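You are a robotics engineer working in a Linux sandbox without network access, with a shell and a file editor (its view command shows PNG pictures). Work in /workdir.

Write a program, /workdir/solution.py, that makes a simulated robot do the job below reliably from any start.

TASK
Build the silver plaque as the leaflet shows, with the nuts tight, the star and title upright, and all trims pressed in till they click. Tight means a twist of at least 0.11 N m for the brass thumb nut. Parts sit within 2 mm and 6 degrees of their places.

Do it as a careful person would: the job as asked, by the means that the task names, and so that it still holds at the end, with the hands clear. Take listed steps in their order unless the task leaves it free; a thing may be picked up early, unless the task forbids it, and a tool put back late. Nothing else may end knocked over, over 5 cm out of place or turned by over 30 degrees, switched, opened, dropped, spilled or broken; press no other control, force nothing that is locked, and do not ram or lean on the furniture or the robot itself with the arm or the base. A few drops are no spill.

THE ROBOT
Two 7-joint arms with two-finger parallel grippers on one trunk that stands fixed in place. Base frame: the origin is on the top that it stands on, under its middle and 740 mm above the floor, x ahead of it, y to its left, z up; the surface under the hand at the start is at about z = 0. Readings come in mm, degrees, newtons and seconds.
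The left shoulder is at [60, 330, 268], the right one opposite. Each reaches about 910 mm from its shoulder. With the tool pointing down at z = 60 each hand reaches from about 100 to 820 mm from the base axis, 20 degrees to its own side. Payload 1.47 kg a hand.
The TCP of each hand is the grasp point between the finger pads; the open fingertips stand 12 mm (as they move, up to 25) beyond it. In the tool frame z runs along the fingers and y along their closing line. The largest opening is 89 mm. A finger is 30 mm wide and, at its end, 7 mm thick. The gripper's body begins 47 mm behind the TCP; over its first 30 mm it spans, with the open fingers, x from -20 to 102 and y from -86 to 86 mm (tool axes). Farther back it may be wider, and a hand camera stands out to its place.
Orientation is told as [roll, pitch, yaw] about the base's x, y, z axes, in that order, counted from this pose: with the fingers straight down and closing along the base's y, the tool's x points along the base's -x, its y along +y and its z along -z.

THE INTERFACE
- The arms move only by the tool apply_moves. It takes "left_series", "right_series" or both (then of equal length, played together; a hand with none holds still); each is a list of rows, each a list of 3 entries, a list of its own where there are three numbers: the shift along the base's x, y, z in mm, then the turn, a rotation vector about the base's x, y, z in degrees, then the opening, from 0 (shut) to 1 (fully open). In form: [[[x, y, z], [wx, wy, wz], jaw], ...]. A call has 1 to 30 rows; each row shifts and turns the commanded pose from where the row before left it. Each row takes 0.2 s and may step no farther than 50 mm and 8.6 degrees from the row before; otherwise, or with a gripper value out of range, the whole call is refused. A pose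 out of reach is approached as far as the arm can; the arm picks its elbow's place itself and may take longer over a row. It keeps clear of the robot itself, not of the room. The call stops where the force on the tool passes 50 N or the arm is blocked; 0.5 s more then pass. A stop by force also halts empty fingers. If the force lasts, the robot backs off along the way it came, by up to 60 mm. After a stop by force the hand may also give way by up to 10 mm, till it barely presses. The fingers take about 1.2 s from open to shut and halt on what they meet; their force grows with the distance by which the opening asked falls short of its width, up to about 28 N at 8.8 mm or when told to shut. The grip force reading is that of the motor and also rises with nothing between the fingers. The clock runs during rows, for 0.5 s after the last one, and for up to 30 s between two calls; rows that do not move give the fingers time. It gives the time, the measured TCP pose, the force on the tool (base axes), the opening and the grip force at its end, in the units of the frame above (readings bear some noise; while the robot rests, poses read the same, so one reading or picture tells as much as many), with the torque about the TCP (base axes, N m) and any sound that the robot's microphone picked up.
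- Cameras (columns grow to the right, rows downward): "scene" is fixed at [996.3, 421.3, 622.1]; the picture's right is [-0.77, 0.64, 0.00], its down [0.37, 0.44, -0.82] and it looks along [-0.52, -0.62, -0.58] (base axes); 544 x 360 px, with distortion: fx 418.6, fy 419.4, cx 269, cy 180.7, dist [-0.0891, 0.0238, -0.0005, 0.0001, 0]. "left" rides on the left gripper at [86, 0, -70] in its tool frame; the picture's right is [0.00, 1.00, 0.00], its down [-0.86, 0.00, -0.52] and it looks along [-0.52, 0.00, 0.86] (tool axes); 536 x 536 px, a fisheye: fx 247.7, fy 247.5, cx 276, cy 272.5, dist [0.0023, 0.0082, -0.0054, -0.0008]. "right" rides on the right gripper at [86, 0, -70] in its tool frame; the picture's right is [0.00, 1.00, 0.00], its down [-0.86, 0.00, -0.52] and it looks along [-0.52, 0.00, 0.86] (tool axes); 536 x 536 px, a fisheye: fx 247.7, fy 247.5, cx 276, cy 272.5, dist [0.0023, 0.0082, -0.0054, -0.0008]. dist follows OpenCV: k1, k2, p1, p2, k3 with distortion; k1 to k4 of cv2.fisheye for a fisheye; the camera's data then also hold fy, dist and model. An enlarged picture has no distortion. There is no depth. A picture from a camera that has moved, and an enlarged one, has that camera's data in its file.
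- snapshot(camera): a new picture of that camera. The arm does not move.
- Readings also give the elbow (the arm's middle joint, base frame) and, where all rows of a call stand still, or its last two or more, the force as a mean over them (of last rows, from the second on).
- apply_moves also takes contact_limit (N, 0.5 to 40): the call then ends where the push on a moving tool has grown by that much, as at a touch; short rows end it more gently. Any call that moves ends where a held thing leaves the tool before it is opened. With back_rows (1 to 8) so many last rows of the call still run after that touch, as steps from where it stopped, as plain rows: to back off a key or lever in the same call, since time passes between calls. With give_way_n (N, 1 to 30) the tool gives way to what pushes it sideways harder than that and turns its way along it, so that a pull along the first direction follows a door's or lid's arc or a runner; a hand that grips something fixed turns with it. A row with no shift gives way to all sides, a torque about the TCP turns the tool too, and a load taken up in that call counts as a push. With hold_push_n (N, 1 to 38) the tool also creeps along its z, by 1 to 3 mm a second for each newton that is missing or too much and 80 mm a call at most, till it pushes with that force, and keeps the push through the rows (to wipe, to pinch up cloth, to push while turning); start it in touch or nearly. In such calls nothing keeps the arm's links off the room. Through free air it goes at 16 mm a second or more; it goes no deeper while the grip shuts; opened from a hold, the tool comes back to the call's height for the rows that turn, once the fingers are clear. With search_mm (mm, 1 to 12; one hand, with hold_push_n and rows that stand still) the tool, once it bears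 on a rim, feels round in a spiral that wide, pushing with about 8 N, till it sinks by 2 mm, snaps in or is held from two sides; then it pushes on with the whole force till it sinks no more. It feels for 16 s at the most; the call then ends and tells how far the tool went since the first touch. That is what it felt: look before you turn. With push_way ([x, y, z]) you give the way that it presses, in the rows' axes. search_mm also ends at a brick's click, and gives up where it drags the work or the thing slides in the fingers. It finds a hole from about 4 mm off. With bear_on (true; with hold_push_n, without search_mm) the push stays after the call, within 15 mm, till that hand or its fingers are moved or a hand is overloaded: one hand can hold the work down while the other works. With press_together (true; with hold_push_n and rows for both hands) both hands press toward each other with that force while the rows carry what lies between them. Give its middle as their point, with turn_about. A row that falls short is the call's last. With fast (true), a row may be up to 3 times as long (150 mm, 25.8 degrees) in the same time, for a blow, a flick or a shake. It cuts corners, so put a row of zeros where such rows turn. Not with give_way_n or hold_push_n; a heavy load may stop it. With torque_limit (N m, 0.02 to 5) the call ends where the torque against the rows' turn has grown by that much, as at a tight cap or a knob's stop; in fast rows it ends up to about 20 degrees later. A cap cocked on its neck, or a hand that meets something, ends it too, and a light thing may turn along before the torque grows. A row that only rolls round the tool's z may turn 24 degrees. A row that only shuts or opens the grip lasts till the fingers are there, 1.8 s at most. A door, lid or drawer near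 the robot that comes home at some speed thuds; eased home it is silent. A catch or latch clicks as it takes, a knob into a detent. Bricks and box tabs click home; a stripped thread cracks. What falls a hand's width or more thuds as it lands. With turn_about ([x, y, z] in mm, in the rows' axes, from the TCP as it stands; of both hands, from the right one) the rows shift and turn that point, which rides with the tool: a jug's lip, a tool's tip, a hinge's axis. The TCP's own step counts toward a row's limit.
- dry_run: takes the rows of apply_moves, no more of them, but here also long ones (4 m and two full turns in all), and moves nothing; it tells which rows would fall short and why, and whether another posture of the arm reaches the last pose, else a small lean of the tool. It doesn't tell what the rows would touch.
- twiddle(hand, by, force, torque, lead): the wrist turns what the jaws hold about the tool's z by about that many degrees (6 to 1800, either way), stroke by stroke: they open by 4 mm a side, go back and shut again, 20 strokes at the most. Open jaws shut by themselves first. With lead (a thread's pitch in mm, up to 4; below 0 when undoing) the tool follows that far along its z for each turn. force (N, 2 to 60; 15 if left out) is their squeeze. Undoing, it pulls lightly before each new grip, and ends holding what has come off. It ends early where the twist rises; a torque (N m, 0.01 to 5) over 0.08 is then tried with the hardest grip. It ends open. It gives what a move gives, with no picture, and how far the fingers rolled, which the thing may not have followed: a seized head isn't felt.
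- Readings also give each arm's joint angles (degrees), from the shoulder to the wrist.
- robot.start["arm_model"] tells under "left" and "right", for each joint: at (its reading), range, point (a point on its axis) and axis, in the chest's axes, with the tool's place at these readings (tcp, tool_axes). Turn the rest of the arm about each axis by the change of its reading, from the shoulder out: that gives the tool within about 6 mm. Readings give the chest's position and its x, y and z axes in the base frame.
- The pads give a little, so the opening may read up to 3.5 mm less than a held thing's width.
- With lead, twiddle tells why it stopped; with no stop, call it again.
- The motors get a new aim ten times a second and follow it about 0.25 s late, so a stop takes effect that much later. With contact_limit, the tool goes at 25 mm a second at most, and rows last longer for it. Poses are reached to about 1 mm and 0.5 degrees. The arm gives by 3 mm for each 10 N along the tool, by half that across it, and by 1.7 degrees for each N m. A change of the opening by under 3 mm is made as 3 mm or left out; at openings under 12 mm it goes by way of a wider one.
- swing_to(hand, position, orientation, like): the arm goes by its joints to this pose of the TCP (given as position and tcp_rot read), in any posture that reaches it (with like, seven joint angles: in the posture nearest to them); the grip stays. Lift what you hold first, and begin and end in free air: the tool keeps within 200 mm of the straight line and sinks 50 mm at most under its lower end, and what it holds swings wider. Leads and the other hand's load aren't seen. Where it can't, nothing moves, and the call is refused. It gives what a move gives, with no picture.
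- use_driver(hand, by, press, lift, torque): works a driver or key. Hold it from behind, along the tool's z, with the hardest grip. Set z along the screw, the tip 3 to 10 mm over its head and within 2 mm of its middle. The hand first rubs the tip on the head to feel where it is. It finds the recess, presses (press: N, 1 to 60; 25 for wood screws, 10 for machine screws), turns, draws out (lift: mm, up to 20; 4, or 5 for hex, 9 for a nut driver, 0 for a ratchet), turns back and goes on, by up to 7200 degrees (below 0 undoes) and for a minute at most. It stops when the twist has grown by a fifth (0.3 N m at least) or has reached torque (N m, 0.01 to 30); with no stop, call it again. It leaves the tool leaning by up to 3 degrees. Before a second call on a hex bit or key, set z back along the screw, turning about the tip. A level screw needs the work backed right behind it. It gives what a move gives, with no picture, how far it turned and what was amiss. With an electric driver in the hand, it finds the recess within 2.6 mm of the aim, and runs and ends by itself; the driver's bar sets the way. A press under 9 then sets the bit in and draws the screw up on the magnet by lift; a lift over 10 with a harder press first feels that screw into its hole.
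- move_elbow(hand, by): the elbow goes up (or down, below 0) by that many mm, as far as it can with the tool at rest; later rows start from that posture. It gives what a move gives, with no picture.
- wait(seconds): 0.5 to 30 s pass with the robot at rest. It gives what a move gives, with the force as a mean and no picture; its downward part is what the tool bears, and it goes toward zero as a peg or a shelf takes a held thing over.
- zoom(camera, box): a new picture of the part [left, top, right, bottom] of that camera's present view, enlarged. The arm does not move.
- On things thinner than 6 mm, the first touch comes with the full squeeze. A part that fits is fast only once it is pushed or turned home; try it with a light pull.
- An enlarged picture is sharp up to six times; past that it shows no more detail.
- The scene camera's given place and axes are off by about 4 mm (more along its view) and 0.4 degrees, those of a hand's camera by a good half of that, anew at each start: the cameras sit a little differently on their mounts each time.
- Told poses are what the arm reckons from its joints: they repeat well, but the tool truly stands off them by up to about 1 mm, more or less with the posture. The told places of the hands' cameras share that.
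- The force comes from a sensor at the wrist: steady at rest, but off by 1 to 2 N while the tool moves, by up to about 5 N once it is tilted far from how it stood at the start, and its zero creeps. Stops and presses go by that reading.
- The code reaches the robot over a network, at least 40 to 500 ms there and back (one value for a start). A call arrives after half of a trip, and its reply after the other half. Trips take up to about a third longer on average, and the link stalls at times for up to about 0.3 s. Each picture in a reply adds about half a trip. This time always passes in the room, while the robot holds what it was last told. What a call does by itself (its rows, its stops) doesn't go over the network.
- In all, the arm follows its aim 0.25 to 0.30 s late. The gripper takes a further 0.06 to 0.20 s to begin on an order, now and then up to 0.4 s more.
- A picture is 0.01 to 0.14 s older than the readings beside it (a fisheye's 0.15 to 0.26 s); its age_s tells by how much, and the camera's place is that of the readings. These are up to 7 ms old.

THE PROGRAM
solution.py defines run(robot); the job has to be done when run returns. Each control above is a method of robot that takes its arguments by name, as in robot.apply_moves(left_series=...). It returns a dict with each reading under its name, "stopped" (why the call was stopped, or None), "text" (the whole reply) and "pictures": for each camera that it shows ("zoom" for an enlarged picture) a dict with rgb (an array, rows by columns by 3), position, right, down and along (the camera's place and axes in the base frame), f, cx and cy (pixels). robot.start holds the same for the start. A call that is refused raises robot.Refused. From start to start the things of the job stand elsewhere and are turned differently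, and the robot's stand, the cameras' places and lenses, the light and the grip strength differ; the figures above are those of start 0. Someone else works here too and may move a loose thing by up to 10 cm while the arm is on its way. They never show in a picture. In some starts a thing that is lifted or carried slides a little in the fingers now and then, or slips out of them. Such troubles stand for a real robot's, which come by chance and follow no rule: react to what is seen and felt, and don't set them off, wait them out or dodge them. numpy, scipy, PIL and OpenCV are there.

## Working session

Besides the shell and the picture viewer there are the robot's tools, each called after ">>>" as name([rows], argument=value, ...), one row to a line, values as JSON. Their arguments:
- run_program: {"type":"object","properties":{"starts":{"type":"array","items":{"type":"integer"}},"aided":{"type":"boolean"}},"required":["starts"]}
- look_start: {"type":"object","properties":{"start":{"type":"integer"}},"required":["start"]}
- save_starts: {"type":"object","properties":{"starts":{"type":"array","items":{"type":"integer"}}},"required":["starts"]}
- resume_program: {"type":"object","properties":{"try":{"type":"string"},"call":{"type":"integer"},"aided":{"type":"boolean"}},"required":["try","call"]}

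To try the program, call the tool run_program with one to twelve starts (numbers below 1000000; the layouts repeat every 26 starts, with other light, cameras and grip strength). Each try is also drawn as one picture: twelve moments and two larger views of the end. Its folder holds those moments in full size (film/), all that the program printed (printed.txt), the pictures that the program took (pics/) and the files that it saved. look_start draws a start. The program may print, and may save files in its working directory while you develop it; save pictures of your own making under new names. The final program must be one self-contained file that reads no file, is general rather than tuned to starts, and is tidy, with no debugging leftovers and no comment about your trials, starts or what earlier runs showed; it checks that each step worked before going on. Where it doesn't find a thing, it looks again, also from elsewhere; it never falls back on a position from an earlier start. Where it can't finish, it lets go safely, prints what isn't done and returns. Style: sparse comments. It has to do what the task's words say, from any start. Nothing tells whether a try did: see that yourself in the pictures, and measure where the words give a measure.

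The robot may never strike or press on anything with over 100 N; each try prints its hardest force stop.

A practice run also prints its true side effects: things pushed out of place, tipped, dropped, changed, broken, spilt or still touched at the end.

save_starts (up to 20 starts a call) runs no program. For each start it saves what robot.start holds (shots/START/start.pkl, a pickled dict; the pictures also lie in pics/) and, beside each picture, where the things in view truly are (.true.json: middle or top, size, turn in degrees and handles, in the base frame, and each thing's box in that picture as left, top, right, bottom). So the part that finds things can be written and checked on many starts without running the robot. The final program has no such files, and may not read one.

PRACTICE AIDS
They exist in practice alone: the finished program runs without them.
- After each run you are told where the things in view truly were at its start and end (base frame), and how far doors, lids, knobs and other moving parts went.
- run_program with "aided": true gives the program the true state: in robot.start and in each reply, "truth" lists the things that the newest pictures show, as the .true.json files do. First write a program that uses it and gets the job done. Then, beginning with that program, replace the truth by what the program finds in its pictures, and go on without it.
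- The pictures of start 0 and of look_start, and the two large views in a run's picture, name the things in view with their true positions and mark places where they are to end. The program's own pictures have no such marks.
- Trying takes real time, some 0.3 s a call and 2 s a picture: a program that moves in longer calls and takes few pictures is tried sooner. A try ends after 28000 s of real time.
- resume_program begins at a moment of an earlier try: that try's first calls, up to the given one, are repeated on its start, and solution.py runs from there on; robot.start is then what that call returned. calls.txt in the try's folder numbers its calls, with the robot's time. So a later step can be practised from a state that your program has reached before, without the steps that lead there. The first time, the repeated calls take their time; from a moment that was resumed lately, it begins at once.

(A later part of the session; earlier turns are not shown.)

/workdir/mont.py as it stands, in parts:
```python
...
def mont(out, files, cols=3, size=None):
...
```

```bash
cd /workdir && grep -n "#" solution.py | cut -c1-150; grep -n "print(\|^import\|^from" solution.py | cut -c1-140; md5sum solution.py; cp solution.py /tmp/solution_final_candidate.py
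```

```text
10:# Lengths are in mm, angles in degrees, poses are 4 x 4 matrices in the base frame.
371:# Each part has its origin in the middle of the face that it sits on, and x toward the plaque's top end.
732:    # The upper half of the two Ls holds far less ink than the place opposite to it.
834:GIVE = np.array([0.12, 0.12, 0.3])  # mm by which the arm gives for each newton
1003:            # Only an arm that is drawn in can unwind.
1111:STEEP = 5.0  # a gap above a thing counts this many times a gap beside it
1112:CORNER = 11.0  # from the middle of a pad to its rounded corner
1114:PROPPED = 46.0  # the tilt at which a gem rests on its pin and its rim
1189:    # A leaning star can be pinched across its top; it swings upright as it is lifted.
1390:            # The middle post, which stands out against the smooth wood, is nearer to the top end.
1582:        # A part on its edge may have looked like another of its colour.
1620:FIRST_TURN = 200.0  # by which a nut is turned as it is set on its post
1701:    # Picking up and setting down
1846:            # A part with a flat underside falls upright by itself from a slant; one on a pin or tab topples.
1924:    # Fitting
1972:        # Part and seat are measured from one place, so that the camera's errors cancel.
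2010:        # In its seat the tile is hard to tell from the window round it; the pat shows whether it is there.
2:import copy
3:import functools
4:import itertools
6:import cv2
7:import numpy as np
8:from scipy.spatial.transform import Rotation
1646:                print(f"{name}: {trouble}")
1659:                print(f"setting down: {trouble}")
1665:                print(f"backing off: {trouble}")
2170:            print(f"{kind.name}: it is down, but no click was heard")
2210:    print("Not done: " + ", ".join(step[0] for step in steps) if steps else "The plaque is built.")
bcdff08fed00f364f2918c0c8623d3c7  solution.py
```

>>> run_program(starts=[132,133,134,135,136,137,138,139,140,141,142,143])

```text
start 132: the program ran to its end; ended at 1918 s after 865 calls; force stops 0; side effects: none; picture: runs/046_start132/film.png
truly, at the start (base frame, mm): plaque back middle [399.0, -43.0, 31.0], turned 83.0 degrees; brown window card middle [391.0, -305.0, 17.0], turned 90.0 degrees; black window card middle [549.0, -419.0, 17.0], turned 90.0 degrees; blue window card middle [391.0, -191.0, 17.0], turned 90.0 degrees; red window card middle [549.0, -305.0, 17.0], turned 90.0 degrees; silver window card middle [391.0, -419.0, 17.0], turned 90.0 degrees; mirror tile middle [549.0, -191.0, 16.0], turned 90.0 degrees; black collar middle [522.0, 111.0, 10.0], turned 1.0 degrees; black collar middle [561.0, 39.0, 4.0], turned -12.0 degrees; black collar middle [607.0, 72.0, 8.0], turned -146.0 degrees; black collar middle [532.0, 259.0, 10.0], turned -118.0 degrees; brass thumb nut middle [484.0, 158.0, 14.0], turned -108.0 degrees; brass thumb nut middle [434.0, 65.0, 8.0], turned 156.0 degrees; brass thumb nut middle [585.0, 170.0, 14.0], turned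 152.0 degrees; brass thumb nut middle [344.0, 280.0, 8.0], turned -131.0 degrees; blue gem stud middle [491.0, 92.0, 14.0], turned 119.0 degrees
truly, at the end (base frame, mm): plaque back middle [397.0, -42.0, 31.0], turned 84.0 degrees; brown window card middle [397.0, -42.0, 23.0], turned 84.0 degrees; black window card middle [396.0, -41.0, 28.0], turned 84.0 degrees; blue window card middle [396.0, -42.0, 33.0], turned 84.0 degrees; red window card middle [397.0, -41.0, 38.0], turned 84.0 degrees; silver window card middle [396.0, -42.0, 43.0], turned 84.0 degrees; mirror tile middle [378.0, -40.0, 22.0], turned 83.0 degrees; black collar middle [457.0, -13.0, 50.0], turned -40.0 degrees; black collar middle [344.0, -1.0, 50.0], turned -39.0 degrees; black collar middle [450.0, -82.0, 50.0], turned 136.0 degrees; black collar middle [336.0, -70.0, 50.0], turned -179.0 degrees; brass thumb nut middle [344.0, -1.0, 62.0], turned -94.0 degrees; brass thumb nut middle [457.0, -13.0, 62.0], turned -89.0 degrees; brass thumb nut middle [336.0, -70.0, 62.0], turned -147.0 degrees; brass thumb nut middle [449.0, -83.0, 62.0], turned -116.0 degrees; blue gem stud middle [422.0, -23.0, 49.0], turned -56.0 degrees
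collar: the collar is no longer where it was
The plaque is built.

start 133: the program ran to its end; ended at 1616 s after 753 calls; force stops 0; side effects: none; picture: runs/046_start133/film.png
truly, at the start (base frame, mm): plaque back middle [451.0, -31.0, 31.0], turned 87.0 degrees; brown window card middle [391.0, -305.0, 17.0], turned 90.0 degrees; black window card middle [549.0, -419.0, 17.0], turned 90.0 degrees; blue window card middle [391.0, -191.0, 17.0], turned 90.0 degrees; red window card middle [549.0, -305.0, 17.0], turned 90.0 degrees; silver window card middle [391.0, -419.0, 17.0], turned 90.0 degrees; mirror tile middle [549.0, -191.0, 16.0], turned 90.0 degrees; black collar middle [579.0, 54.0, 4.0], turned -135.0 degrees; black collar middle [389.0, 129.0, 10.0], turned 163.0 degrees; black collar middle [605.0, 301.0, 7.0], turned 3.0 degrees; black collar middle [496.0, 227.0, 10.0], turned -36.0 degrees; brass thumb nut middle [563.0, 126.0, 14.0], turned 60.0 degrees; brass thumb nut middle [396.0, 88.0, 14.0], turned -161.0 degrees; brass thumb nut middle [342.0, 97.0, 8.0], turned 146.0 degrees; brass thumb nut middle [538.0, 237.0, 14.0], turned -127.0 degrees; blue gem stud middle [478.0, 102.0, 14.0], turned 102.0 degrees
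truly, at the end (base frame, mm): plaque back middle [450.0, -30.0, 31.0], turned 87.0 degrees; brown window card middle [450.0, -29.0, 23.0], turned 87.0 degrees; black window card middle [450.0, -29.0, 28.0], turned 87.0 degrees; blue window card middle [450.0, -30.0, 33.0], turned 87.0 degrees; red window card middle [451.0, -30.0, 38.0], turned 87.0 degrees; silver window card middle [450.0, -30.0, 43.0], turned 86.0 degrees; mirror tile middle [431.0, -29.0, 22.0], turned 86.0 degrees; black collar middle [505.0, -68.0, 50.0], turned -140.0 degrees; black collar middle [396.0, 9.0, 50.0], turned 129.0 degrees; black collar middle [391.0, -62.0, 50.0], turned -71.0 degrees; black collar middle [509.0, 2.0, 50.0], turned -81.0 degrees; brass thumb nut middle [395.0, 8.0, 62.0], turned 124.0 degrees; brass thumb nut middle [391.0, -62.0, 62.0], turned -84.0 degrees; brass thumb nut middle [505.0, -68.0, 62.0], turned 165.0 degrees; brass thumb nut middle [509.0, 2.0, 62.0], turned -70.0 degrees; blue gem stud middle [476.0, -9.0, 49.0], turned -153.0 degrees
The plaque is built.

start 134: the program ran to its end; ended at 2106 s after 1000 calls; force stops 0; side effects: none; picture: runs/046_start134/film.png
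truly, at the start (base frame, mm): plaque back middle [415.0, 78.0, 31.0], turned 90.0 degrees; brown window card middle [411.0, -202.0, 17.0], turned 90.0 degrees; black window card middle [569.0, -316.0, 17.0], turned 90.0 degrees; blue window card middle [411.0, -88.0, 17.0], turned 90.0 degrees; red window card middle [569.0, -202.0, 17.0], turned 90.0 degrees; silver window card middle [411.0, -316.0, 17.0], turned 90.0 degrees; mirror tile middle [569.0, -88.0, 16.0], turned 90.0 degrees; black collar middle [458.0, 166.0, 4.0], turned 172.0 degrees; black collar middle [570.0, 257.0, 10.0], turned 90.0 degrees; black collar middle [613.0, 218.0, 4.0], turned -32.0 degrees; black collar middle [599.0, 373.0, 10.0], turned 45.0 degrees; brass thumb nut middle [365.0, 223.0, 14.0], turned -106.0 degrees; brass thumb nut middle [527.0, 248.0, 14.0], turned -175.0 degrees; brass thumb nut middle [411.0, 383.0, 14.0], turned -175.0 degrees; brass thumb nut middle [545.0, 371.0, 14.0], turned -171.0 degrees; blue gem stud middle [551.0, 145.0, 8.0], turned -98.0 degrees
truly, at the end (base frame, mm): plaque back middle [412.0, 77.0, 31.0], turned 90.0 degrees; brown window card middle [412.0, 77.0, 23.0], turned 91.0 degrees; black window card middle [412.0, 77.0, 28.0], turned 90.0 degrees; blue window card middle [412.0, 77.0, 33.0], turned 90.0 degrees; red window card middle [412.0, 76.0, 38.0], turned 90.0 degrees; silver window card middle [412.0, 76.0, 43.0], turned 90.0 degrees; mirror tile middle [393.0, 77.0, 22.0], turned 90.0 degrees; black collar middle [469.0, 42.0, 50.0], turned 157.0 degrees; black collar middle [355.0, 41.0, 50.0], turned 28.0 degrees; black collar middle [468.0, 112.0, 50.0], turned -122.0 degrees; black collar middle [355.0, 111.0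, 50.0], turned -13.0 degrees; brass thumb nut middle [355.0, 41.0, 62.0], turned -42.0 degrees; brass thumb nut middle [469.0, 112.0, 62.0], turned -137.0 degrees; brass thumb nut middle [355.0, 111.0, 62.0], turned -135.0 degrees; brass thumb nut middle [469.0, 42.0, 62.0], turned -133.0 degrees; blue gem stud middle [436.0, 99.0, 49.0], turned 81.0 degrees
setting the small parts upright: the fingers missed the blue gem
blue card: the blue card has slipped out
blue gem: the blue gem has slipped out
The plaque is built.

start 135: the program ran to its end; ended at 1774 s after 816 calls; force stops 0; side effects: none; picture: runs/046_start135/film.png
truly, at the start (base frame, mm): plaque back middle [405.0, -42.0, 31.0], turned 92.0 degrees; brown window card middle [391.0, -305.0, 17.0], turned 90.0 degrees; black window card middle [549.0, -419.0, 17.0], turned 90.0 degrees; blue window card middle [391.0, -191.0, 17.0], turned 90.0 degrees; red window card middle [549.0, -305.0, 17.0], turned 90.0 degrees; silver window card middle [391.0, -419.0, 17.0], turned 90.0 degrees; mirror tile middle [549.0, -191.0, 16.0], turned 90.0 degrees; black collar middle [391.0, 67.0, 4.0], turned 77.0 degrees; black collar middle [427.0, 69.0, 7.0], turned -132.0 degrees; black collar middle [345.0, 276.0, 7.0], turned -97.0 degrees; black collar middle [575.0, 286.0, 10.0], turned -166.0 degrees; brass thumb nut middle [569.0, 107.0, 14.0], turned 20.0 degrees; brass thumb nut middle [540.0, 54.0, 8.0], turned -160.0 degrees; brass thumb nut middle [345.0, 111.0, 11.0], turned -133.0 degrees; brass thumb nut middle [619.0, 210.0, 9.0], turned 79.0 degrees; blue gem stud middle [381.0, 116.0, 14.0], turned -178.0 degrees
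truly, at the end (base frame, mm): plaque back middle [404.0, -44.0, 31.0], turned 92.0 degrees; brown window card middle [405.0, -44.0, 23.0], turned 92.0 degrees; black window card middle [404.0, -44.0, 28.0], turned 92.0 degrees; blue window card middle [404.0, -44.0, 33.0], turned 92.0 degrees; red window card middle [404.0, -44.0, 38.0], turned 92.0 degrees; silver window card middle [404.0, -44.0, 43.0], turned 92.0 degrees; mirror tile middle [386.0, -45.0, 22.0], turned -178.0 degrees; black collar middle [462.0, -77.0, 50.0], turned 80.0 degrees; black collar middle [460.0, -7.0, 50.0], turned -156.0 degrees; black collar middle [347.0, -11.0, 50.0], turned -78.0 degrees; black collar middle [349.0, -81.0, 50.0], turned 134.0 degrees; brass thumb nut middle [346.0, -11.0, 62.0], turned 78.0 degrees; brass thumb nut middle [463.0, -77.0, 62.0], turned -53.0 degrees; brass thumb nut middle [349.0, -81.0, 62.0], turned 5.0 degrees; brass thumb nut middle [460.0, -7.0, 62.0], turned 33.0 degrees; blue gem stud middle [429.0, -65.0, 49.0], turned 106.0 degrees
mirror tile: the mirror tile has slipped out
The plaque is built.

start 136: the program ran to its end; ended at 1805 s after 822 calls; force stops 0; side effects: none; picture: runs/046_start136/film.png
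truly, at the start (base frame, mm): plaque back middle [412.0, -52.0, 31.0], turned 87.0 degrees; brown window card middle [391.0, -305.0, 17.0], turned 90.0 degrees; black window card middle [549.0, -419.0, 17.0], turned 90.0 degrees; blue window card middle [391.0, -191.0, 17.0], turned 90.0 degrees; red window card middle [549.0, -305.0, 17.0], turned 90.0 degrees; silver window card middle [391.0, -419.0, 17.0], turned 90.0 degrees; mirror tile middle [549.0, -191.0, 16.0], turned 90.0 degrees; black collar middle [579.0, 33.0, 4.0], turned 33.0 degrees; black collar middle [464.0, 68.0, 7.0], turned -176.0 degrees; black collar middle [522.0, 303.0, 4.0], turned -153.0 degrees; black collar middle [394.0, 272.0, 10.0], turned 150.0 degrees; brass thumb nut middle [400.0, 123.0, 14.0], turned 137.0 degrees; brass thumb nut middle [483.0, 125.0, 14.0], turned -57.0 degrees; brass thumb nut middle [597.0, 159.0, 14.0], turned 106.0 degrees; brass thumb nut middle [596.0, 275.0, 14.0], turned 34.0 degrees; blue gem stud middle [373.0, 77.0, 14.0], turned -71.0 degrees
truly, at the end (base frame, mm): plaque back middle [415.0, -44.0, 31.0], turned 94.0 degrees; black window card middle [416.0, -44.0, 28.0], turned 94.0 degrees; blue window card middle [415.0, -44.0, 33.0], turned 94.0 degrees; red window card middle [415.0, -44.0, 38.0], turned 94.0 degrees; silver window card middle [415.0, -44.0, 43.0], turned 94.0 degrees; mirror tile middle [396.0, -46.0, 22.0], turned 94.0 degrees; black collar middle [356.0, -13.0, 50.0], turned 28.0 degrees; black collar middle [469.0, -5.0, 50.0], turned 164.0 degrees; black collar middle [474.0, -74.0, 50.0], turned -146.0 degrees; black collar middle [361.0, -83.0, 50.0], turned 120.0 degrees; brass thumb nut middle [470.0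, -5.0, 62.0], turned -140.0 degrees; brass thumb nut middle [475.0, -75.0, 62.0], turned -41.0 degrees; brass thumb nut middle [356.0, -13.0, 62.0], turned 161.0 degrees; brass thumb nut middle [361.0, -83.0, 62.0], turned 81.0 degrees; blue gem stud middle [441.0, -64.0, 49.0], turned -144.0 degrees; red gem stud middle [439.0, -42.0, 49.0], turned 14.0 degrees
setting the small parts upright: the nut is no longer where it was
red card: the red card has slipped out
blue gem: the blue gem has shifted in the fingers
The plaque is built.

start 137: the program ran to its end; ended at 1672 s after 787 calls; force stops 0; side effects: none; picture: runs/046_start137/film.png
truly, at the start (base frame, mm): plaque back middle [428.0, -33.0, 31.0], turned 87.0 degrees; brown window card middle [391.0, -305.0, 17.0], turned 90.0 degrees; black window card middle [549.0, -419.0, 17.0], turned 90.0 degrees; blue window card middle [391.0, -191.0, 17.0], turned 90.0 degrees; red window card middle [549.0, -305.0, 17.0], turned 90.0 degrees; silver window card middle [391.0, -419.0, 17.0], turned 90.0 degrees; mirror tile middle [549.0, -191.0, 16.0], turned 90.0 degrees; black collar middle [583.0, 106.0, 10.0], turned 91.0 degrees; black collar middle [583.0, 33.0, 4.0], turned -146.0 degrees; black collar middle [610.0, 197.0, 10.0], turned 111.0 degrees; black collar middle [414.0, 253.0, 10.0], turned 101.0 degrees; brass thumb nut middle [539.0, 130.0, 14.0], turned -17.0 degrees; brass thumb nut middle [536.0, 68.0, 11.0], turned 175.0 degrees; brass thumb nut middle [616.0, 147.0, 14.0], turned 171.0 degrees; brass thumb nut middle [615.0, 276.0, 14.0], turned 44.0 degrees; blue gem stud middle [371.0, 59.0, 8.0], turned 5.0 degrees
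truly, at the end (base frame, mm): plaque back middle [427.0, -35.0, 31.0], turned 86.0 degrees; brown window card middle [428.0, -35.0, 23.0], turned 86.0 degrees; black window card middle [428.0, -35.0, 28.0], turned 86.0 degrees; blue window card middle [427.0, -35.0, 33.0], turned 86.0 degrees; red window card middle [427.0, -36.0, 38.0], turned 86.0 degrees; silver window card middle [427.0, -35.0, 43.0], turned 86.0 degrees; mirror tile middle [408.0, -34.0, 22.0], turned 86.0 degrees; black collar middle [368.0, -66.0, 50.0], turned 44.0 degrees; black collar middle [373.0, 4.0, 50.0], turned -172.0 degrees; black collar middle [486.0, -4.0, 50.0], turned 67.0 degrees; black collar middle [481.0, -74.0, 50.0], turned 84.0 degrees; brass thumb nut middle [482.0, -74.0, 62.0], turned 39.0 degrees; brass thumb nut middle [373.0, 4.0, 62.0], turned -131.0 degrees; brass thumb nut middle [487.0, -4.0, 62.0], turned -136.0 degrees; brass thumb nut middle [368.0, -66.0, 62.0], turned 85.0 degrees; blue gem stud middle [453.0, -15.0, 49.0], turned 19.0 degrees
The plaque is built.

start 138: the program ran to its end; ended at 1632 s after 793 calls; force stops 0; side effects: none; picture: runs/046_start138/film.png
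truly, at the start (base frame, mm): plaque back middle [436.0, -34.0, 31.0], turned 85.0 degrees; brown window card middle [391.0, -305.0, 17.0], turned 90.0 degrees; black window card middle [549.0, -419.0, 17.0], turned 90.0 degrees; blue window card middle [391.0, -191.0, 17.0], turned 90.0 degrees; red window card middle [549.0, -305.0, 17.0], turned 90.0 degrees; silver window card middle [391.0, -419.0, 17.0], turned 90.0 degrees; mirror tile middle [549.0, -191.0, 16.0], turned 90.0 degrees; black collar middle [499.0, 96.0, 10.0], turned -18.0 degrees; black collar middle [365.0, 96.0, 10.0], turned -59.0 degrees; black collar middle [372.0, 293.0, 10.0], turned -123.0 degrees; black collar middle [615.0, 275.0, 4.0], turned 167.0 degrees; brass thumb nut middle [553.0, 63.0, 8.0], turned 91.0 degrees; brass thumb nut middle [406.0, 146.0, 14.0], turned 48.0 degrees; brass thumb nut middle [602.0, 62.0, 9.0], turned -173.0 degrees; brass thumb nut middle [343.0, 162.0, 8.0], turned 44.0 degrees; blue gem stud middle [562.0, 110.0, 14.0], turned -64.0 degrees
truly, at the end (base frame, mm): plaque back middle [438.0, -34.0, 31.0], turned 85.0 degrees; brown window card middle [438.0, -34.0, 23.0], turned 85.0 degrees; black window card middle [438.0, -34.0, 28.0], turned 85.0 degrees; blue window card middle [438.0, -34.0, 33.0], turned 85.0 degrees; red window card middle [438.0, -35.0, 38.0], turned 85.0 degrees; silver window card middle [438.0, -34.0, 43.0], turned 85.0 degrees; mirror tile middle [419.0, -33.0, 22.0], turned 85.0 degrees; black collar middle [498.0, -5.0, 50.0], turned -48.0 degrees; black collar middle [385.0, 5.0, 50.0], turned -88.0 degrees; black collar middle [378.0, -65.0, 50.0], turned 178.0 degrees; black collar middle [491.0, -74.0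, 50.0], turned 78.0 degrees; brass thumb nut middle [491.0, -74.0, 62.0], turned -168.0 degrees; brass thumb nut middle [384.0, 5.0, 62.0], turned 128.0 degrees; brass thumb nut middle [378.0, -64.0, 62.0], turned -84.0 degrees; brass thumb nut middle [498.0, -5.0, 62.0], turned 68.0 degrees; blue gem stud middle [464.0, -15.0, 49.0], turned -69.0 degrees
setting the small parts upright: the nut has slipped out
The plaque is built.

start 139: the program ran to its end; ended at 2554 s after 1109 calls; force stops 0; side effects: none; picture: runs/046_start139/film.png
truly, at the start (base frame, mm): plaque back middle [465.0, 63.0, 31.0], turned 93.0 degrees; brown window card middle [391.0, -205.0, 17.0], turned 90.0 degrees; black window card middle [549.0, -319.0, 17.0], turned 90.0 degrees; blue window card middle [391.0, -91.0, 17.0], turned 90.0 degrees; red window card middle [549.0, -205.0, 17.0], turned 90.0 degrees; silver window card middle [391.0, -319.0, 17.0], turned 90.0 degrees; mirror tile middle [549.0, -91.0, 16.0], turned 90.0 degrees; black collar middle [404.0, 221.0, 10.0], turned -98.0 degrees; black collar middle [540.0, 232.0, 10.0], turned -160.0 degrees; black collar middle [596.0, 362.0, 10.0], turned -20.0 degrees; black collar middle [533.0, 314.0, 10.0], turned 173.0 degrees; brass thumb nut middle [535.0, 163.0, 8.0], turned -95.0 degrees; brass thumb nut middle [388.0, 187.0, 14.0], turned -1.0 degrees; brass thumb nut middle [343.0, 344.0, 8.0], turned 161.0 degrees; brass thumb nut middle [346.0, 205.0, 11.0], turned 139.0 degrees; blue gem stud middle [436.0, 149.0, 8.0], turned 137.0 degrees
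truly, at the end (base frame, mm): plaque back middle [467.0, 63.0, 31.0], turned 93.0 degrees; brown window card middle [467.0, 63.0, 23.0], turned 93.0 degrees; black window card middle [466.0, 63.0, 28.0], turned 93.0 degrees; blue window card middle [466.0, 63.0, 33.0], turned 92.0 degrees; red window card middle [466.0, 63.0, 38.0], turned 92.0 degrees; silver window card middle [467.0, 63.0, 43.0], turned 92.0 degrees; mirror tile middle [447.0, 62.0, 22.0], turned 93.0 degrees; black collar middle [525.0, 31.0, 50.0], turned -123.0 degrees; black collar middle [409.0, 95.0, 50.0], turned 143.0 degrees; black collar middle [411.0, 25.0, 50.0], turned 115.0 degrees; brass thumb nut middle [522.0, 100.0, 62.0], turned 26.0 degrees; brass thumb nut middle [408.0, 95.0, 62.0], turned 2.0 degrees; brass thumb nut middle [525.0, 31.0, 62.0], turned 128.0 degrees; brass thumb nut middle [411.0, 26.0, 62.0], turned 178.0 degrees; blue gem stud middle [492.0, 42.0, 49.0], turned -77.0 degrees; red gem stud middle [491.0, 64.0, 49.0], turned -131.0 degrees
brown card: the brown card has slipped out
nut: the nut has slipped out
red gem: the red gem has slipped out
The plaque is built.

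start 140: the program ran to its end; ended at 1698 s after 905 calls; force stops 0; side effects: none; picture: runs/046_start140/film.png
truly, at the start (base frame, mm): plaque back middle [442.0, 66.0, 31.0], turned 87.0 degrees; brown window card middle [391.0, -205.0, 17.0], turned 90.0 degrees; black window card middle [549.0, -319.0, 17.0], turned 90.0 degrees; blue window card middle [391.0, -91.0, 17.0], turned 90.0 degrees; red window card middle [549.0, -205.0, 17.0], turned 90.0 degrees; silver window card middle [391.0, -319.0, 17.0], turned 90.0 degrees; mirror tile middle [549.0, -91.0, 16.0], turned 90.0 degrees; black collar middle [526.0, 209.0, 10.0], turned 83.0 degrees; black collar middle [513.0, 253.0, 10.0], turned -47.0 degrees; black collar middle [533.0, 405.0, 4.0], turned 135.0 degrees; black collar middle [379.0, 343.0, 10.0], turned 65.0 degrees; brass thumb nut middle [579.0, 155.0, 8.0], turned 157.0 degrees; brass thumb nut middle [480.0, 162.0, 9.0], turned 173.0 degrees; brass thumb nut middle [551.0, 324.0, 14.0], turned 16.0 degrees; brass thumb nut middle [576.0, 367.0, 14.0], turned 32.0 degrees; blue gem stud middle [362.0, 141.0, 7.0], turned 13.0 degrees
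truly, at the end (base frame, mm): plaque back middle [437.0, 69.0, 31.0], turned 87.0 degrees; brown window card middle [437.0, 69.0, 23.0], turned 87.0 degrees; black window card middle [437.0, 68.0, 28.0], turned 87.0 degrees; blue window card middle [437.0, 68.0, 33.0], turned 87.0 degrees; red window card middle [437.0, 68.0, 38.0], turned 87.0 degrees; silver window card middle [437.0, 68.0, 43.0], turned 87.0 degrees; mirror tile middle [417.0, 70.0, 22.0], turned 87.0 degrees; black collar middle [382.0, 106.0, 50.0], turned 30.0 degrees; black collar middle [379.0, 37.0, 50.0], turned -106.0 degrees; brass thumb nut middle [492.0, 31.0, 62.0], turned -95.0 degrees; brass thumb nut middle [378.0, 36.0, 62.0], turned -125.0 degrees; brass thumb nut middle [382.0, 106.0, 62.0], turned 72.0 degrees; brass thumb nut middle [496.0, 101.0, 62.0], turned 79.0 degrees; blue gem stud middle [462.0, 89.0, 49.0], turned 119.0 degrees; red gem stud middle [461.0, 67.0, 49.0], turned -50.0 degrees; blue gem stud middle [460.0, 45.0, 49.0], turned -142.0 degrees
The plaque is built.

start 141: the program ran to its end; ended at 1697 s after 795 calls; force stops 0; side effects: none; picture: runs/046_start141/film.png
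truly, at the start (base frame, mm): plaque back middle [440.0, 70.0, 31.0], turned 90.0 degrees; brown window card middle [393.0, -201.0, 17.0], turned 89.0 degrees; black window card middle [549.0, -317.0, 17.0], turned 89.0 degrees; blue window card middle [395.0, -87.0, 17.0], turned 89.0 degrees; red window card middle [551.0, -203.0, 17.0], turned 89.0 degrees; silver window card middle [391.0, -315.0, 17.0], turned 89.0 degrees; mirror tile middle [553.0, -89.0, 16.0], turned 89.0 degrees; black collar middle [552.0, 153.0, 4.0], turned -170.0 degrees; black collar middle [570.0, 257.0, 10.0], turned 90.0 degrees; black collar middle [601.0, 371.0, 10.0], turned -132.0 degrees; black collar middle [559.0, 310.0, 10.0], turned 107.0 degrees; brass thumb nut middle [372.0, 201.0, 14.0], turned -104.0 degrees; brass thumb nut middle [515.0, 257.0, 14.0], turned 90.0 degrees; brass thumb nut middle [621.0, 203.0, 9.0], turned 96.0 degrees; brass thumb nut middle [461.0, 404.0, 8.0], turned -37.0 degrees; blue gem stud middle [491.0, 159.0, 8.0], turned -156.0 degrees
truly, at the end (base frame, mm): plaque back middle [439.0, 73.0, 31.0], turned 91.0 degrees; brown window card middle [439.0, 73.0, 23.0], turned 91.0 degrees; black window card middle [439.0, 73.0, 28.0], turned 91.0 degrees; blue window card middle [439.0, 73.0, 33.0], turned 91.0 degrees; red window card middle [439.0, 73.0, 38.0], turned 91.0 degrees; silver window card middle [439.0, 73.0, 43.0], turned 91.0 degrees; mirror tile middle [420.0, 73.0, 22.0], turned 91.0 degrees; black collar middle [496.0, 39.0, 50.0], turned -169.0 degrees; black collar middle [381.0, 107.0, 50.0], turned 31.0 degrees; black collar middle [495.0, 108.0, 50.0], turned 162.0 degrees; black collar middle [383.0, 36.0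, 50.0], turned 50.0 degrees; brass thumb nut middle [382.0, 37.0, 62.0], turned -41.0 degrees; brass thumb nut middle [381.0, 107.0, 62.0], turned 147.0 degrees; brass thumb nut middle [495.0, 109.0, 62.0], turned 17.0 degrees; brass thumb nut middle [496.0, 39.0, 62.0], turned 83.0 degrees; blue gem stud middle [463.0, 95.0, 49.0], turned -155.0 degrees
The plaque is built.

start 142: the program ran to its end; ended at 1880 s after 899 calls; force stops 0; side effects: none; picture: runs/046_start142/film.png
truly, at the start (base frame, mm): plaque back middle [404.0, 71.0, 31.0], turned 88.0 degrees; brown window card middle [391.0, -205.0, 17.0], turned 90.0 degrees; black window card middle [549.0, -319.0, 17.0], turned 90.0 degrees; blue window card middle [391.0, -91.0, 17.0], turned 90.0 degrees; red window card middle [549.0, -205.0, 17.0], turned 90.0 degrees; silver window card middle [391.0, -319.0, 17.0], turned 90.0 degrees; mirror tile middle [549.0, -91.0, 16.0], turned 90.0 degrees; black collar middle [414.0, 222.0, 10.0], turned -118.0 degrees; black collar middle [493.0, 245.0, 10.0], turned -98.0 degrees; black collar middle [369.0, 343.0, 10.0], turned 20.0 degrees; black collar middle [585.0, 174.0, 8.0], turned 56.0 degrees; brass thumb nut middle [527.0, 169.0, 8.0], turned -62.0 degrees; brass thumb nut middle [477.0, 204.0, 14.0], turned 67.0 degrees; brass thumb nut middle [551.0, 391.0, 14.0], turned 108.0 degrees; brass thumb nut middle [480.0, 300.0, 14.0], turned 64.0 degrees; blue gem stud middle [461.0, 166.0, 8.0], turned -102.0 degrees
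truly, at the end (base frame, mm): plaque back middle [409.0, 81.0, 31.0], turned 91.0 degrees; brown window card middle [410.0, 81.0, 23.0], turned 91.0 degrees; black window card middle [409.0, 82.0, 28.0], turned 91.0 degrees; blue window card middle [410.0, 81.0, 33.0], turned 91.0 degrees; red window card middle [409.0, 81.0, 38.0], turned 91.0 degrees; silver window card middle [410.0, 81.0, 43.0], turned 91.0 degrees; mirror tile middle [391.0, 81.0, 22.0], turned 91.0 degrees; black collar middle [467.0, 47.0, 50.0], turned 152.0 degrees; black collar middle [353.0, 45.0, 50.0], turned -154.0 degrees; black collar middle [352.0, 115.0, 50.0], turned -51.0 degrees; black collar middle [466.0, 117.0, 50.0], turned -10.0 degrees; brass thumb nut middle [467.0, 47.0, 62.0], turned 56.0 degrees; brass thumb nut middle [466.0, 117.0, 62.0], turned 101.0 degrees; brass thumb nut middle [353.0, 45.0, 62.0], turned 139.0 degrees; brass thumb nut middle [352.0, 115.0, 62.0], turned 92.0 degrees; blue gem stud middle [433.0, 104.0, 49.0], turned -101.0 degrees
setting the small parts upright: the collar is no longer where it was
brown card: the brown card has slipped out
nut: the nut has slipped out
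The plaque is built.

start 143: the program ran to its end; ended at 1867 s after 816 calls; force stops 0; side effects: none; picture: runs/046_start143/film.png
truly, at the start (base frame, mm): plaque back middle [421.0, 56.0, 31.0], turned 89.0 degrees; brown window card middle [391.0, -205.0, 17.0], turned 90.0 degrees; black window card middle [549.0, -319.0, 17.0], turned 90.0 degrees; blue window card middle [391.0, -91.0, 17.0], turned 90.0 degrees; red window card middle [549.0, -205.0, 17.0], turned 90.0 degrees; silver window card middle [391.0, -319.0, 17.0], turned 90.0 degrees; mirror tile middle [549.0, -91.0, 16.0], turned 90.0 degrees; black collar middle [535.0, 161.0, 4.0], turned 2.0 degrees; black collar middle [361.0, 165.0, 4.0], turned 116.0 degrees; black collar middle [614.0, 163.0, 4.0], turned -130.0 degrees; black collar middle [479.0, 290.0, 10.0], turned -159.0 degrees; brass thumb nut middle [578.0, 161.0, 8.0], turned -3.0 degrees; brass thumb nut middle [484.0, 240.0, 14.0], turned -155.0 degrees; brass thumb nut middle [622.0, 228.0, 9.0], turned -86.0 degrees; brass thumb nut middle [502.0, 384.0, 14.0], turned -112.0 degrees; blue gem stud middle [519.0, 198.0, 14.0], turned 174.0 degrees
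truly, at the end (base frame, mm): plaque back middle [421.0, 56.0, 31.0], turned 88.0 degrees; brown window card middle [421.0, 56.0, 23.0], turned 88.0 degrees; black window card middle [421.0, 56.0, 28.0], turned 88.0 degrees; blue window card middle [421.0, 56.0, 33.0], turned 88.0 degrees; red window card middle [421.0, 56.0, 38.0], turned 88.0 degrees; silver window card middle [421.0, 56.0, 43.0], turned 88.0 degrees; mirror tile middle [401.0, 57.0, 22.0], turned 88.0 degrees; black collar middle [479.0, 89.0, 50.0], turned -1.0 degrees; black collar middle [476.0, 19.0, 50.0], turned 113.0 degrees; black collar middle [363.0, 23.0, 50.0], turned -172.0 degrees; black collar middle [366.0, 93.0, 50.0], turned 110.0 degrees; brass thumb nut middle [477.0, 19.0, 62.0], turned 87.0 degrees; brass thumb nut middle [479.0, 89.0, 62.0], turned -124.0 degrees; brass thumb nut middle [365.0, 93.0, 62.0], turned -126.0 degrees; brass thumb nut middle [363.0, 23.0, 62.0], turned -76.0 degrees; blue gem stud middle [444.0, 33.0, 49.0], turned 83.0 degrees
setting the small parts upright: the red gem is no longer where it was
The plaque is built.
```

```bash
cd /workdir && md5sum solution.py && wc -l solution.py && ls runs | tail -15 && ls runs/046_start132 runs/046_start132/film && cat mont.py
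```

```text
bcdff08fed00f364f2918c0c8623d3c7  solution.py
2210 solution.py
044_start129
044_start130
044_start131
046_start132
046_start133
046_start134
046_start135
046_start136
046_start137
046_start138
046_start139
046_start140
046_start141
046_start142
046_start143
runs/046_start132:
calls.txt
film
film.png
pics
printed.txt
solution.py

runs/046_start132/film:
00_0s.png
01_58s.png
02_112s.png
03_185s.png
04_294s.png
05_461s.png
06_634s.png
07_831s.png
08_1045s.png
09_1293s.png
10_1601s.png
11_1918s.png
import sys,cv2,numpy as np
def mont(out, files, cols=3, size=None):
    g=[]
    for f in files:
        im=cv2.imread(f) if isinstance(f,str) else f
        if im is None: continue
        if size: im=cv2.resize(im,(size,int(round(im.shape[0]*size/im.shape[1]))),interpolation=cv2.INTER_AREA if size<im.shape[1] else cv2.INTER_CUBIC)
        if isinstance(f,str): cv2.putText(im,f.split('/')[-1][:-4],(3,14),0,0.5,(0,255,255),1)
        g.append(im)
    H=max(i.shape[0] for i in g); W=max(i.shape[1] for i in g)
    rows=(len(g)+cols-1)//cols
    o=np.zeros((rows*H,cols*W,3),np.uint8)
    for k,i in enumerate(g): o[k//cols*H:k//cols*H+i.shape[0],k%cols*W:k%cols*W+i.shape[1]]=i
    cv2.imwrite(out,o)
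if __name__=='__main__':
    cols=int(sys.argv[1]); size=int(sys.argv[2]); mont('/workdir/v/a.png',sys.argv[3:],cols,size or None)
```

View /workdir/runs/046_start132/film.png

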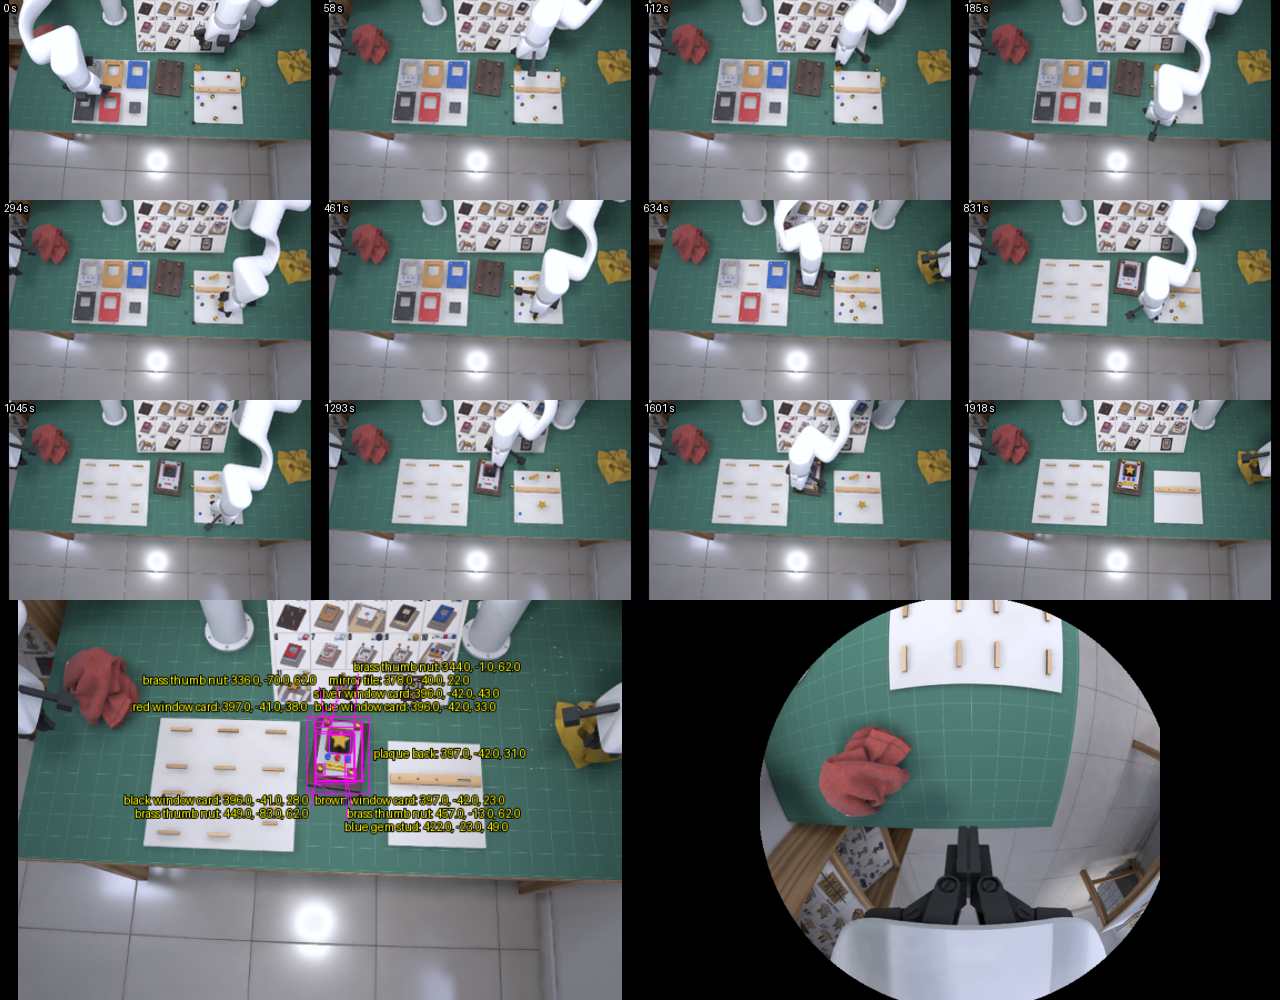

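```bash
cd /workdir && for s in $(seq 132 143); do echo "== $s"; ls runs/046_start$s/pics | grep png | tail -4 | tr '\n' ' '; echo; cat runs/046_start$s/printed.txt | tail -8; cmp runs/046_start$s/solution.py solution.py; done; python3 -c "
import cv2;print(cv2.imread('runs/046_start132/film.png').shape)"
```

```text
== 132
913_zoom.png 914_zoom.png 920_zoom.png 921_zoom.png 
collar: the collar is no longer where it was
The plaque is built.
== 133
795_zoom.png 796_zoom.png 805_zoom.png 806_zoom.png 
The plaque is built.
== 134
984_zoom.png 986_zoom.png 988_zoom.png 990_zoom.png 
setting the small parts upright: the fingers missed the blue gem
blue card: the blue card has slipped out
blue gem: the blue gem has slipped out
The plaque is built.
== 135
863_zoom.png 864_zoom.png 871_zoom.png 872_zoom.png 
mirror tile: the mirror tile has slipped out
The plaque is built.
== 136
867_zoom.png 868_zoom.png 878_zoom.png 879_zoom.png 
setting the small parts upright: the nut is no longer where it was
red card: the red card has slipped out
blue gem: the blue gem has shifted in the fingers
The plaque is built.
== 137
828_zoom.png 829_zoom.png 836_zoom.png 837_zoom.png 
The plaque is built.
== 138
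840_zoom.png 841_zoom.png 847_zoom.png 848_zoom.png 
setting the small parts upright: the nut has slipped out
The plaque is built.
== 139
983_zoom.png 985_zoom.png 997_zoom.png 999_zoom.png 
brown card: the brown card has slipped out
nut: the nut has slipped out
red gem: the red gem has slipped out
The plaque is built.
== 140
955_zoom.png 956_zoom.png 962_zoom.png 963_zoom.png 
The plaque is built.
== 141
836_zoom.png 837_zoom.png 848_zoom.png 849_zoom.png 
The plaque is built.
== 142
944_zoom.png 945_zoom.png 954_zoom.png 955_zoom.png 
setting the small parts upright: the collar is no longer where it was
brown card: the brown card has slipped out
nut: the nut has slipped out
The plaque is built.
== 143
864_zoom.png 865_zoom.png 872_zoom.png 873_zoom.png 
setting the small parts upright: the red gem is no longer where it was
The plaque is built.
(1000, 1280, 3)
```

```bash
cd /workdir && python3 - <<'E'
import glob,cv2,os
from mont import mont
for name,ss in (('a',range(132,138)),('b',range(138,144))):
    g=[]
    for s in ss:
        fs=sorted(glob.glob(f'runs/046_start{s}/pics/*_zoom.png'),key=lambda f:int(os.path.basename(f).split('_')[0]))
        for f in (fs[-3],fs[-1]):
            im=cv2.imread(f); im=cv2.resize(im,(400,int(400*im.shape[0]/im.shape[1])),interpolation=cv2.INTER_AREA)
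            cv2.putText(im,f'{s} '+os.path.basename(f)[:-4],(3,14),0,0.5,(0,255,255),1); g.append(im)
    mont(f'v/end_{name}.png',g,4)
g=[]
for s in range(132,144):
    f=sorted(glob.glob(f'runs/046_start{s}/film/*.png'))[-1]
    im=cv2.imread(f); print(f,im.shape)
    cv2.putText(im,str(s),(3,14),0,0.5,(0,255,255),1); g.append(im)
mont('v/end_scene.png',g,3)
E
```

```text
runs/046_start132/film/11_1918s.png (400, 640, 3)
runs/046_start133/film/11_1616s.png (400, 640, 3)
runs/046_start134/film/11_2106s.png (400, 640, 3)
runs/046_start135/film/11_1774s.png (400, 640, 3)
runs/046_start136/film/11_1805s.png (400, 640, 3)
runs/046_start137/film/11_1672s.png (400, 640, 3)
runs/046_start138/film/11_1632s.png (400, 640, 3)
runs/046_start139/film/11_2554s.png (400, 640, 3)
runs/046_start140/film/11_1698s.png (400, 640, 3)
runs/046_start141/film/11_1697s.png (400, 640, 3)
runs/046_start142/film/11_1880s.png (400, 640, 3)
runs/046_start143/film/11_1867s.png (400, 640, 3)
```

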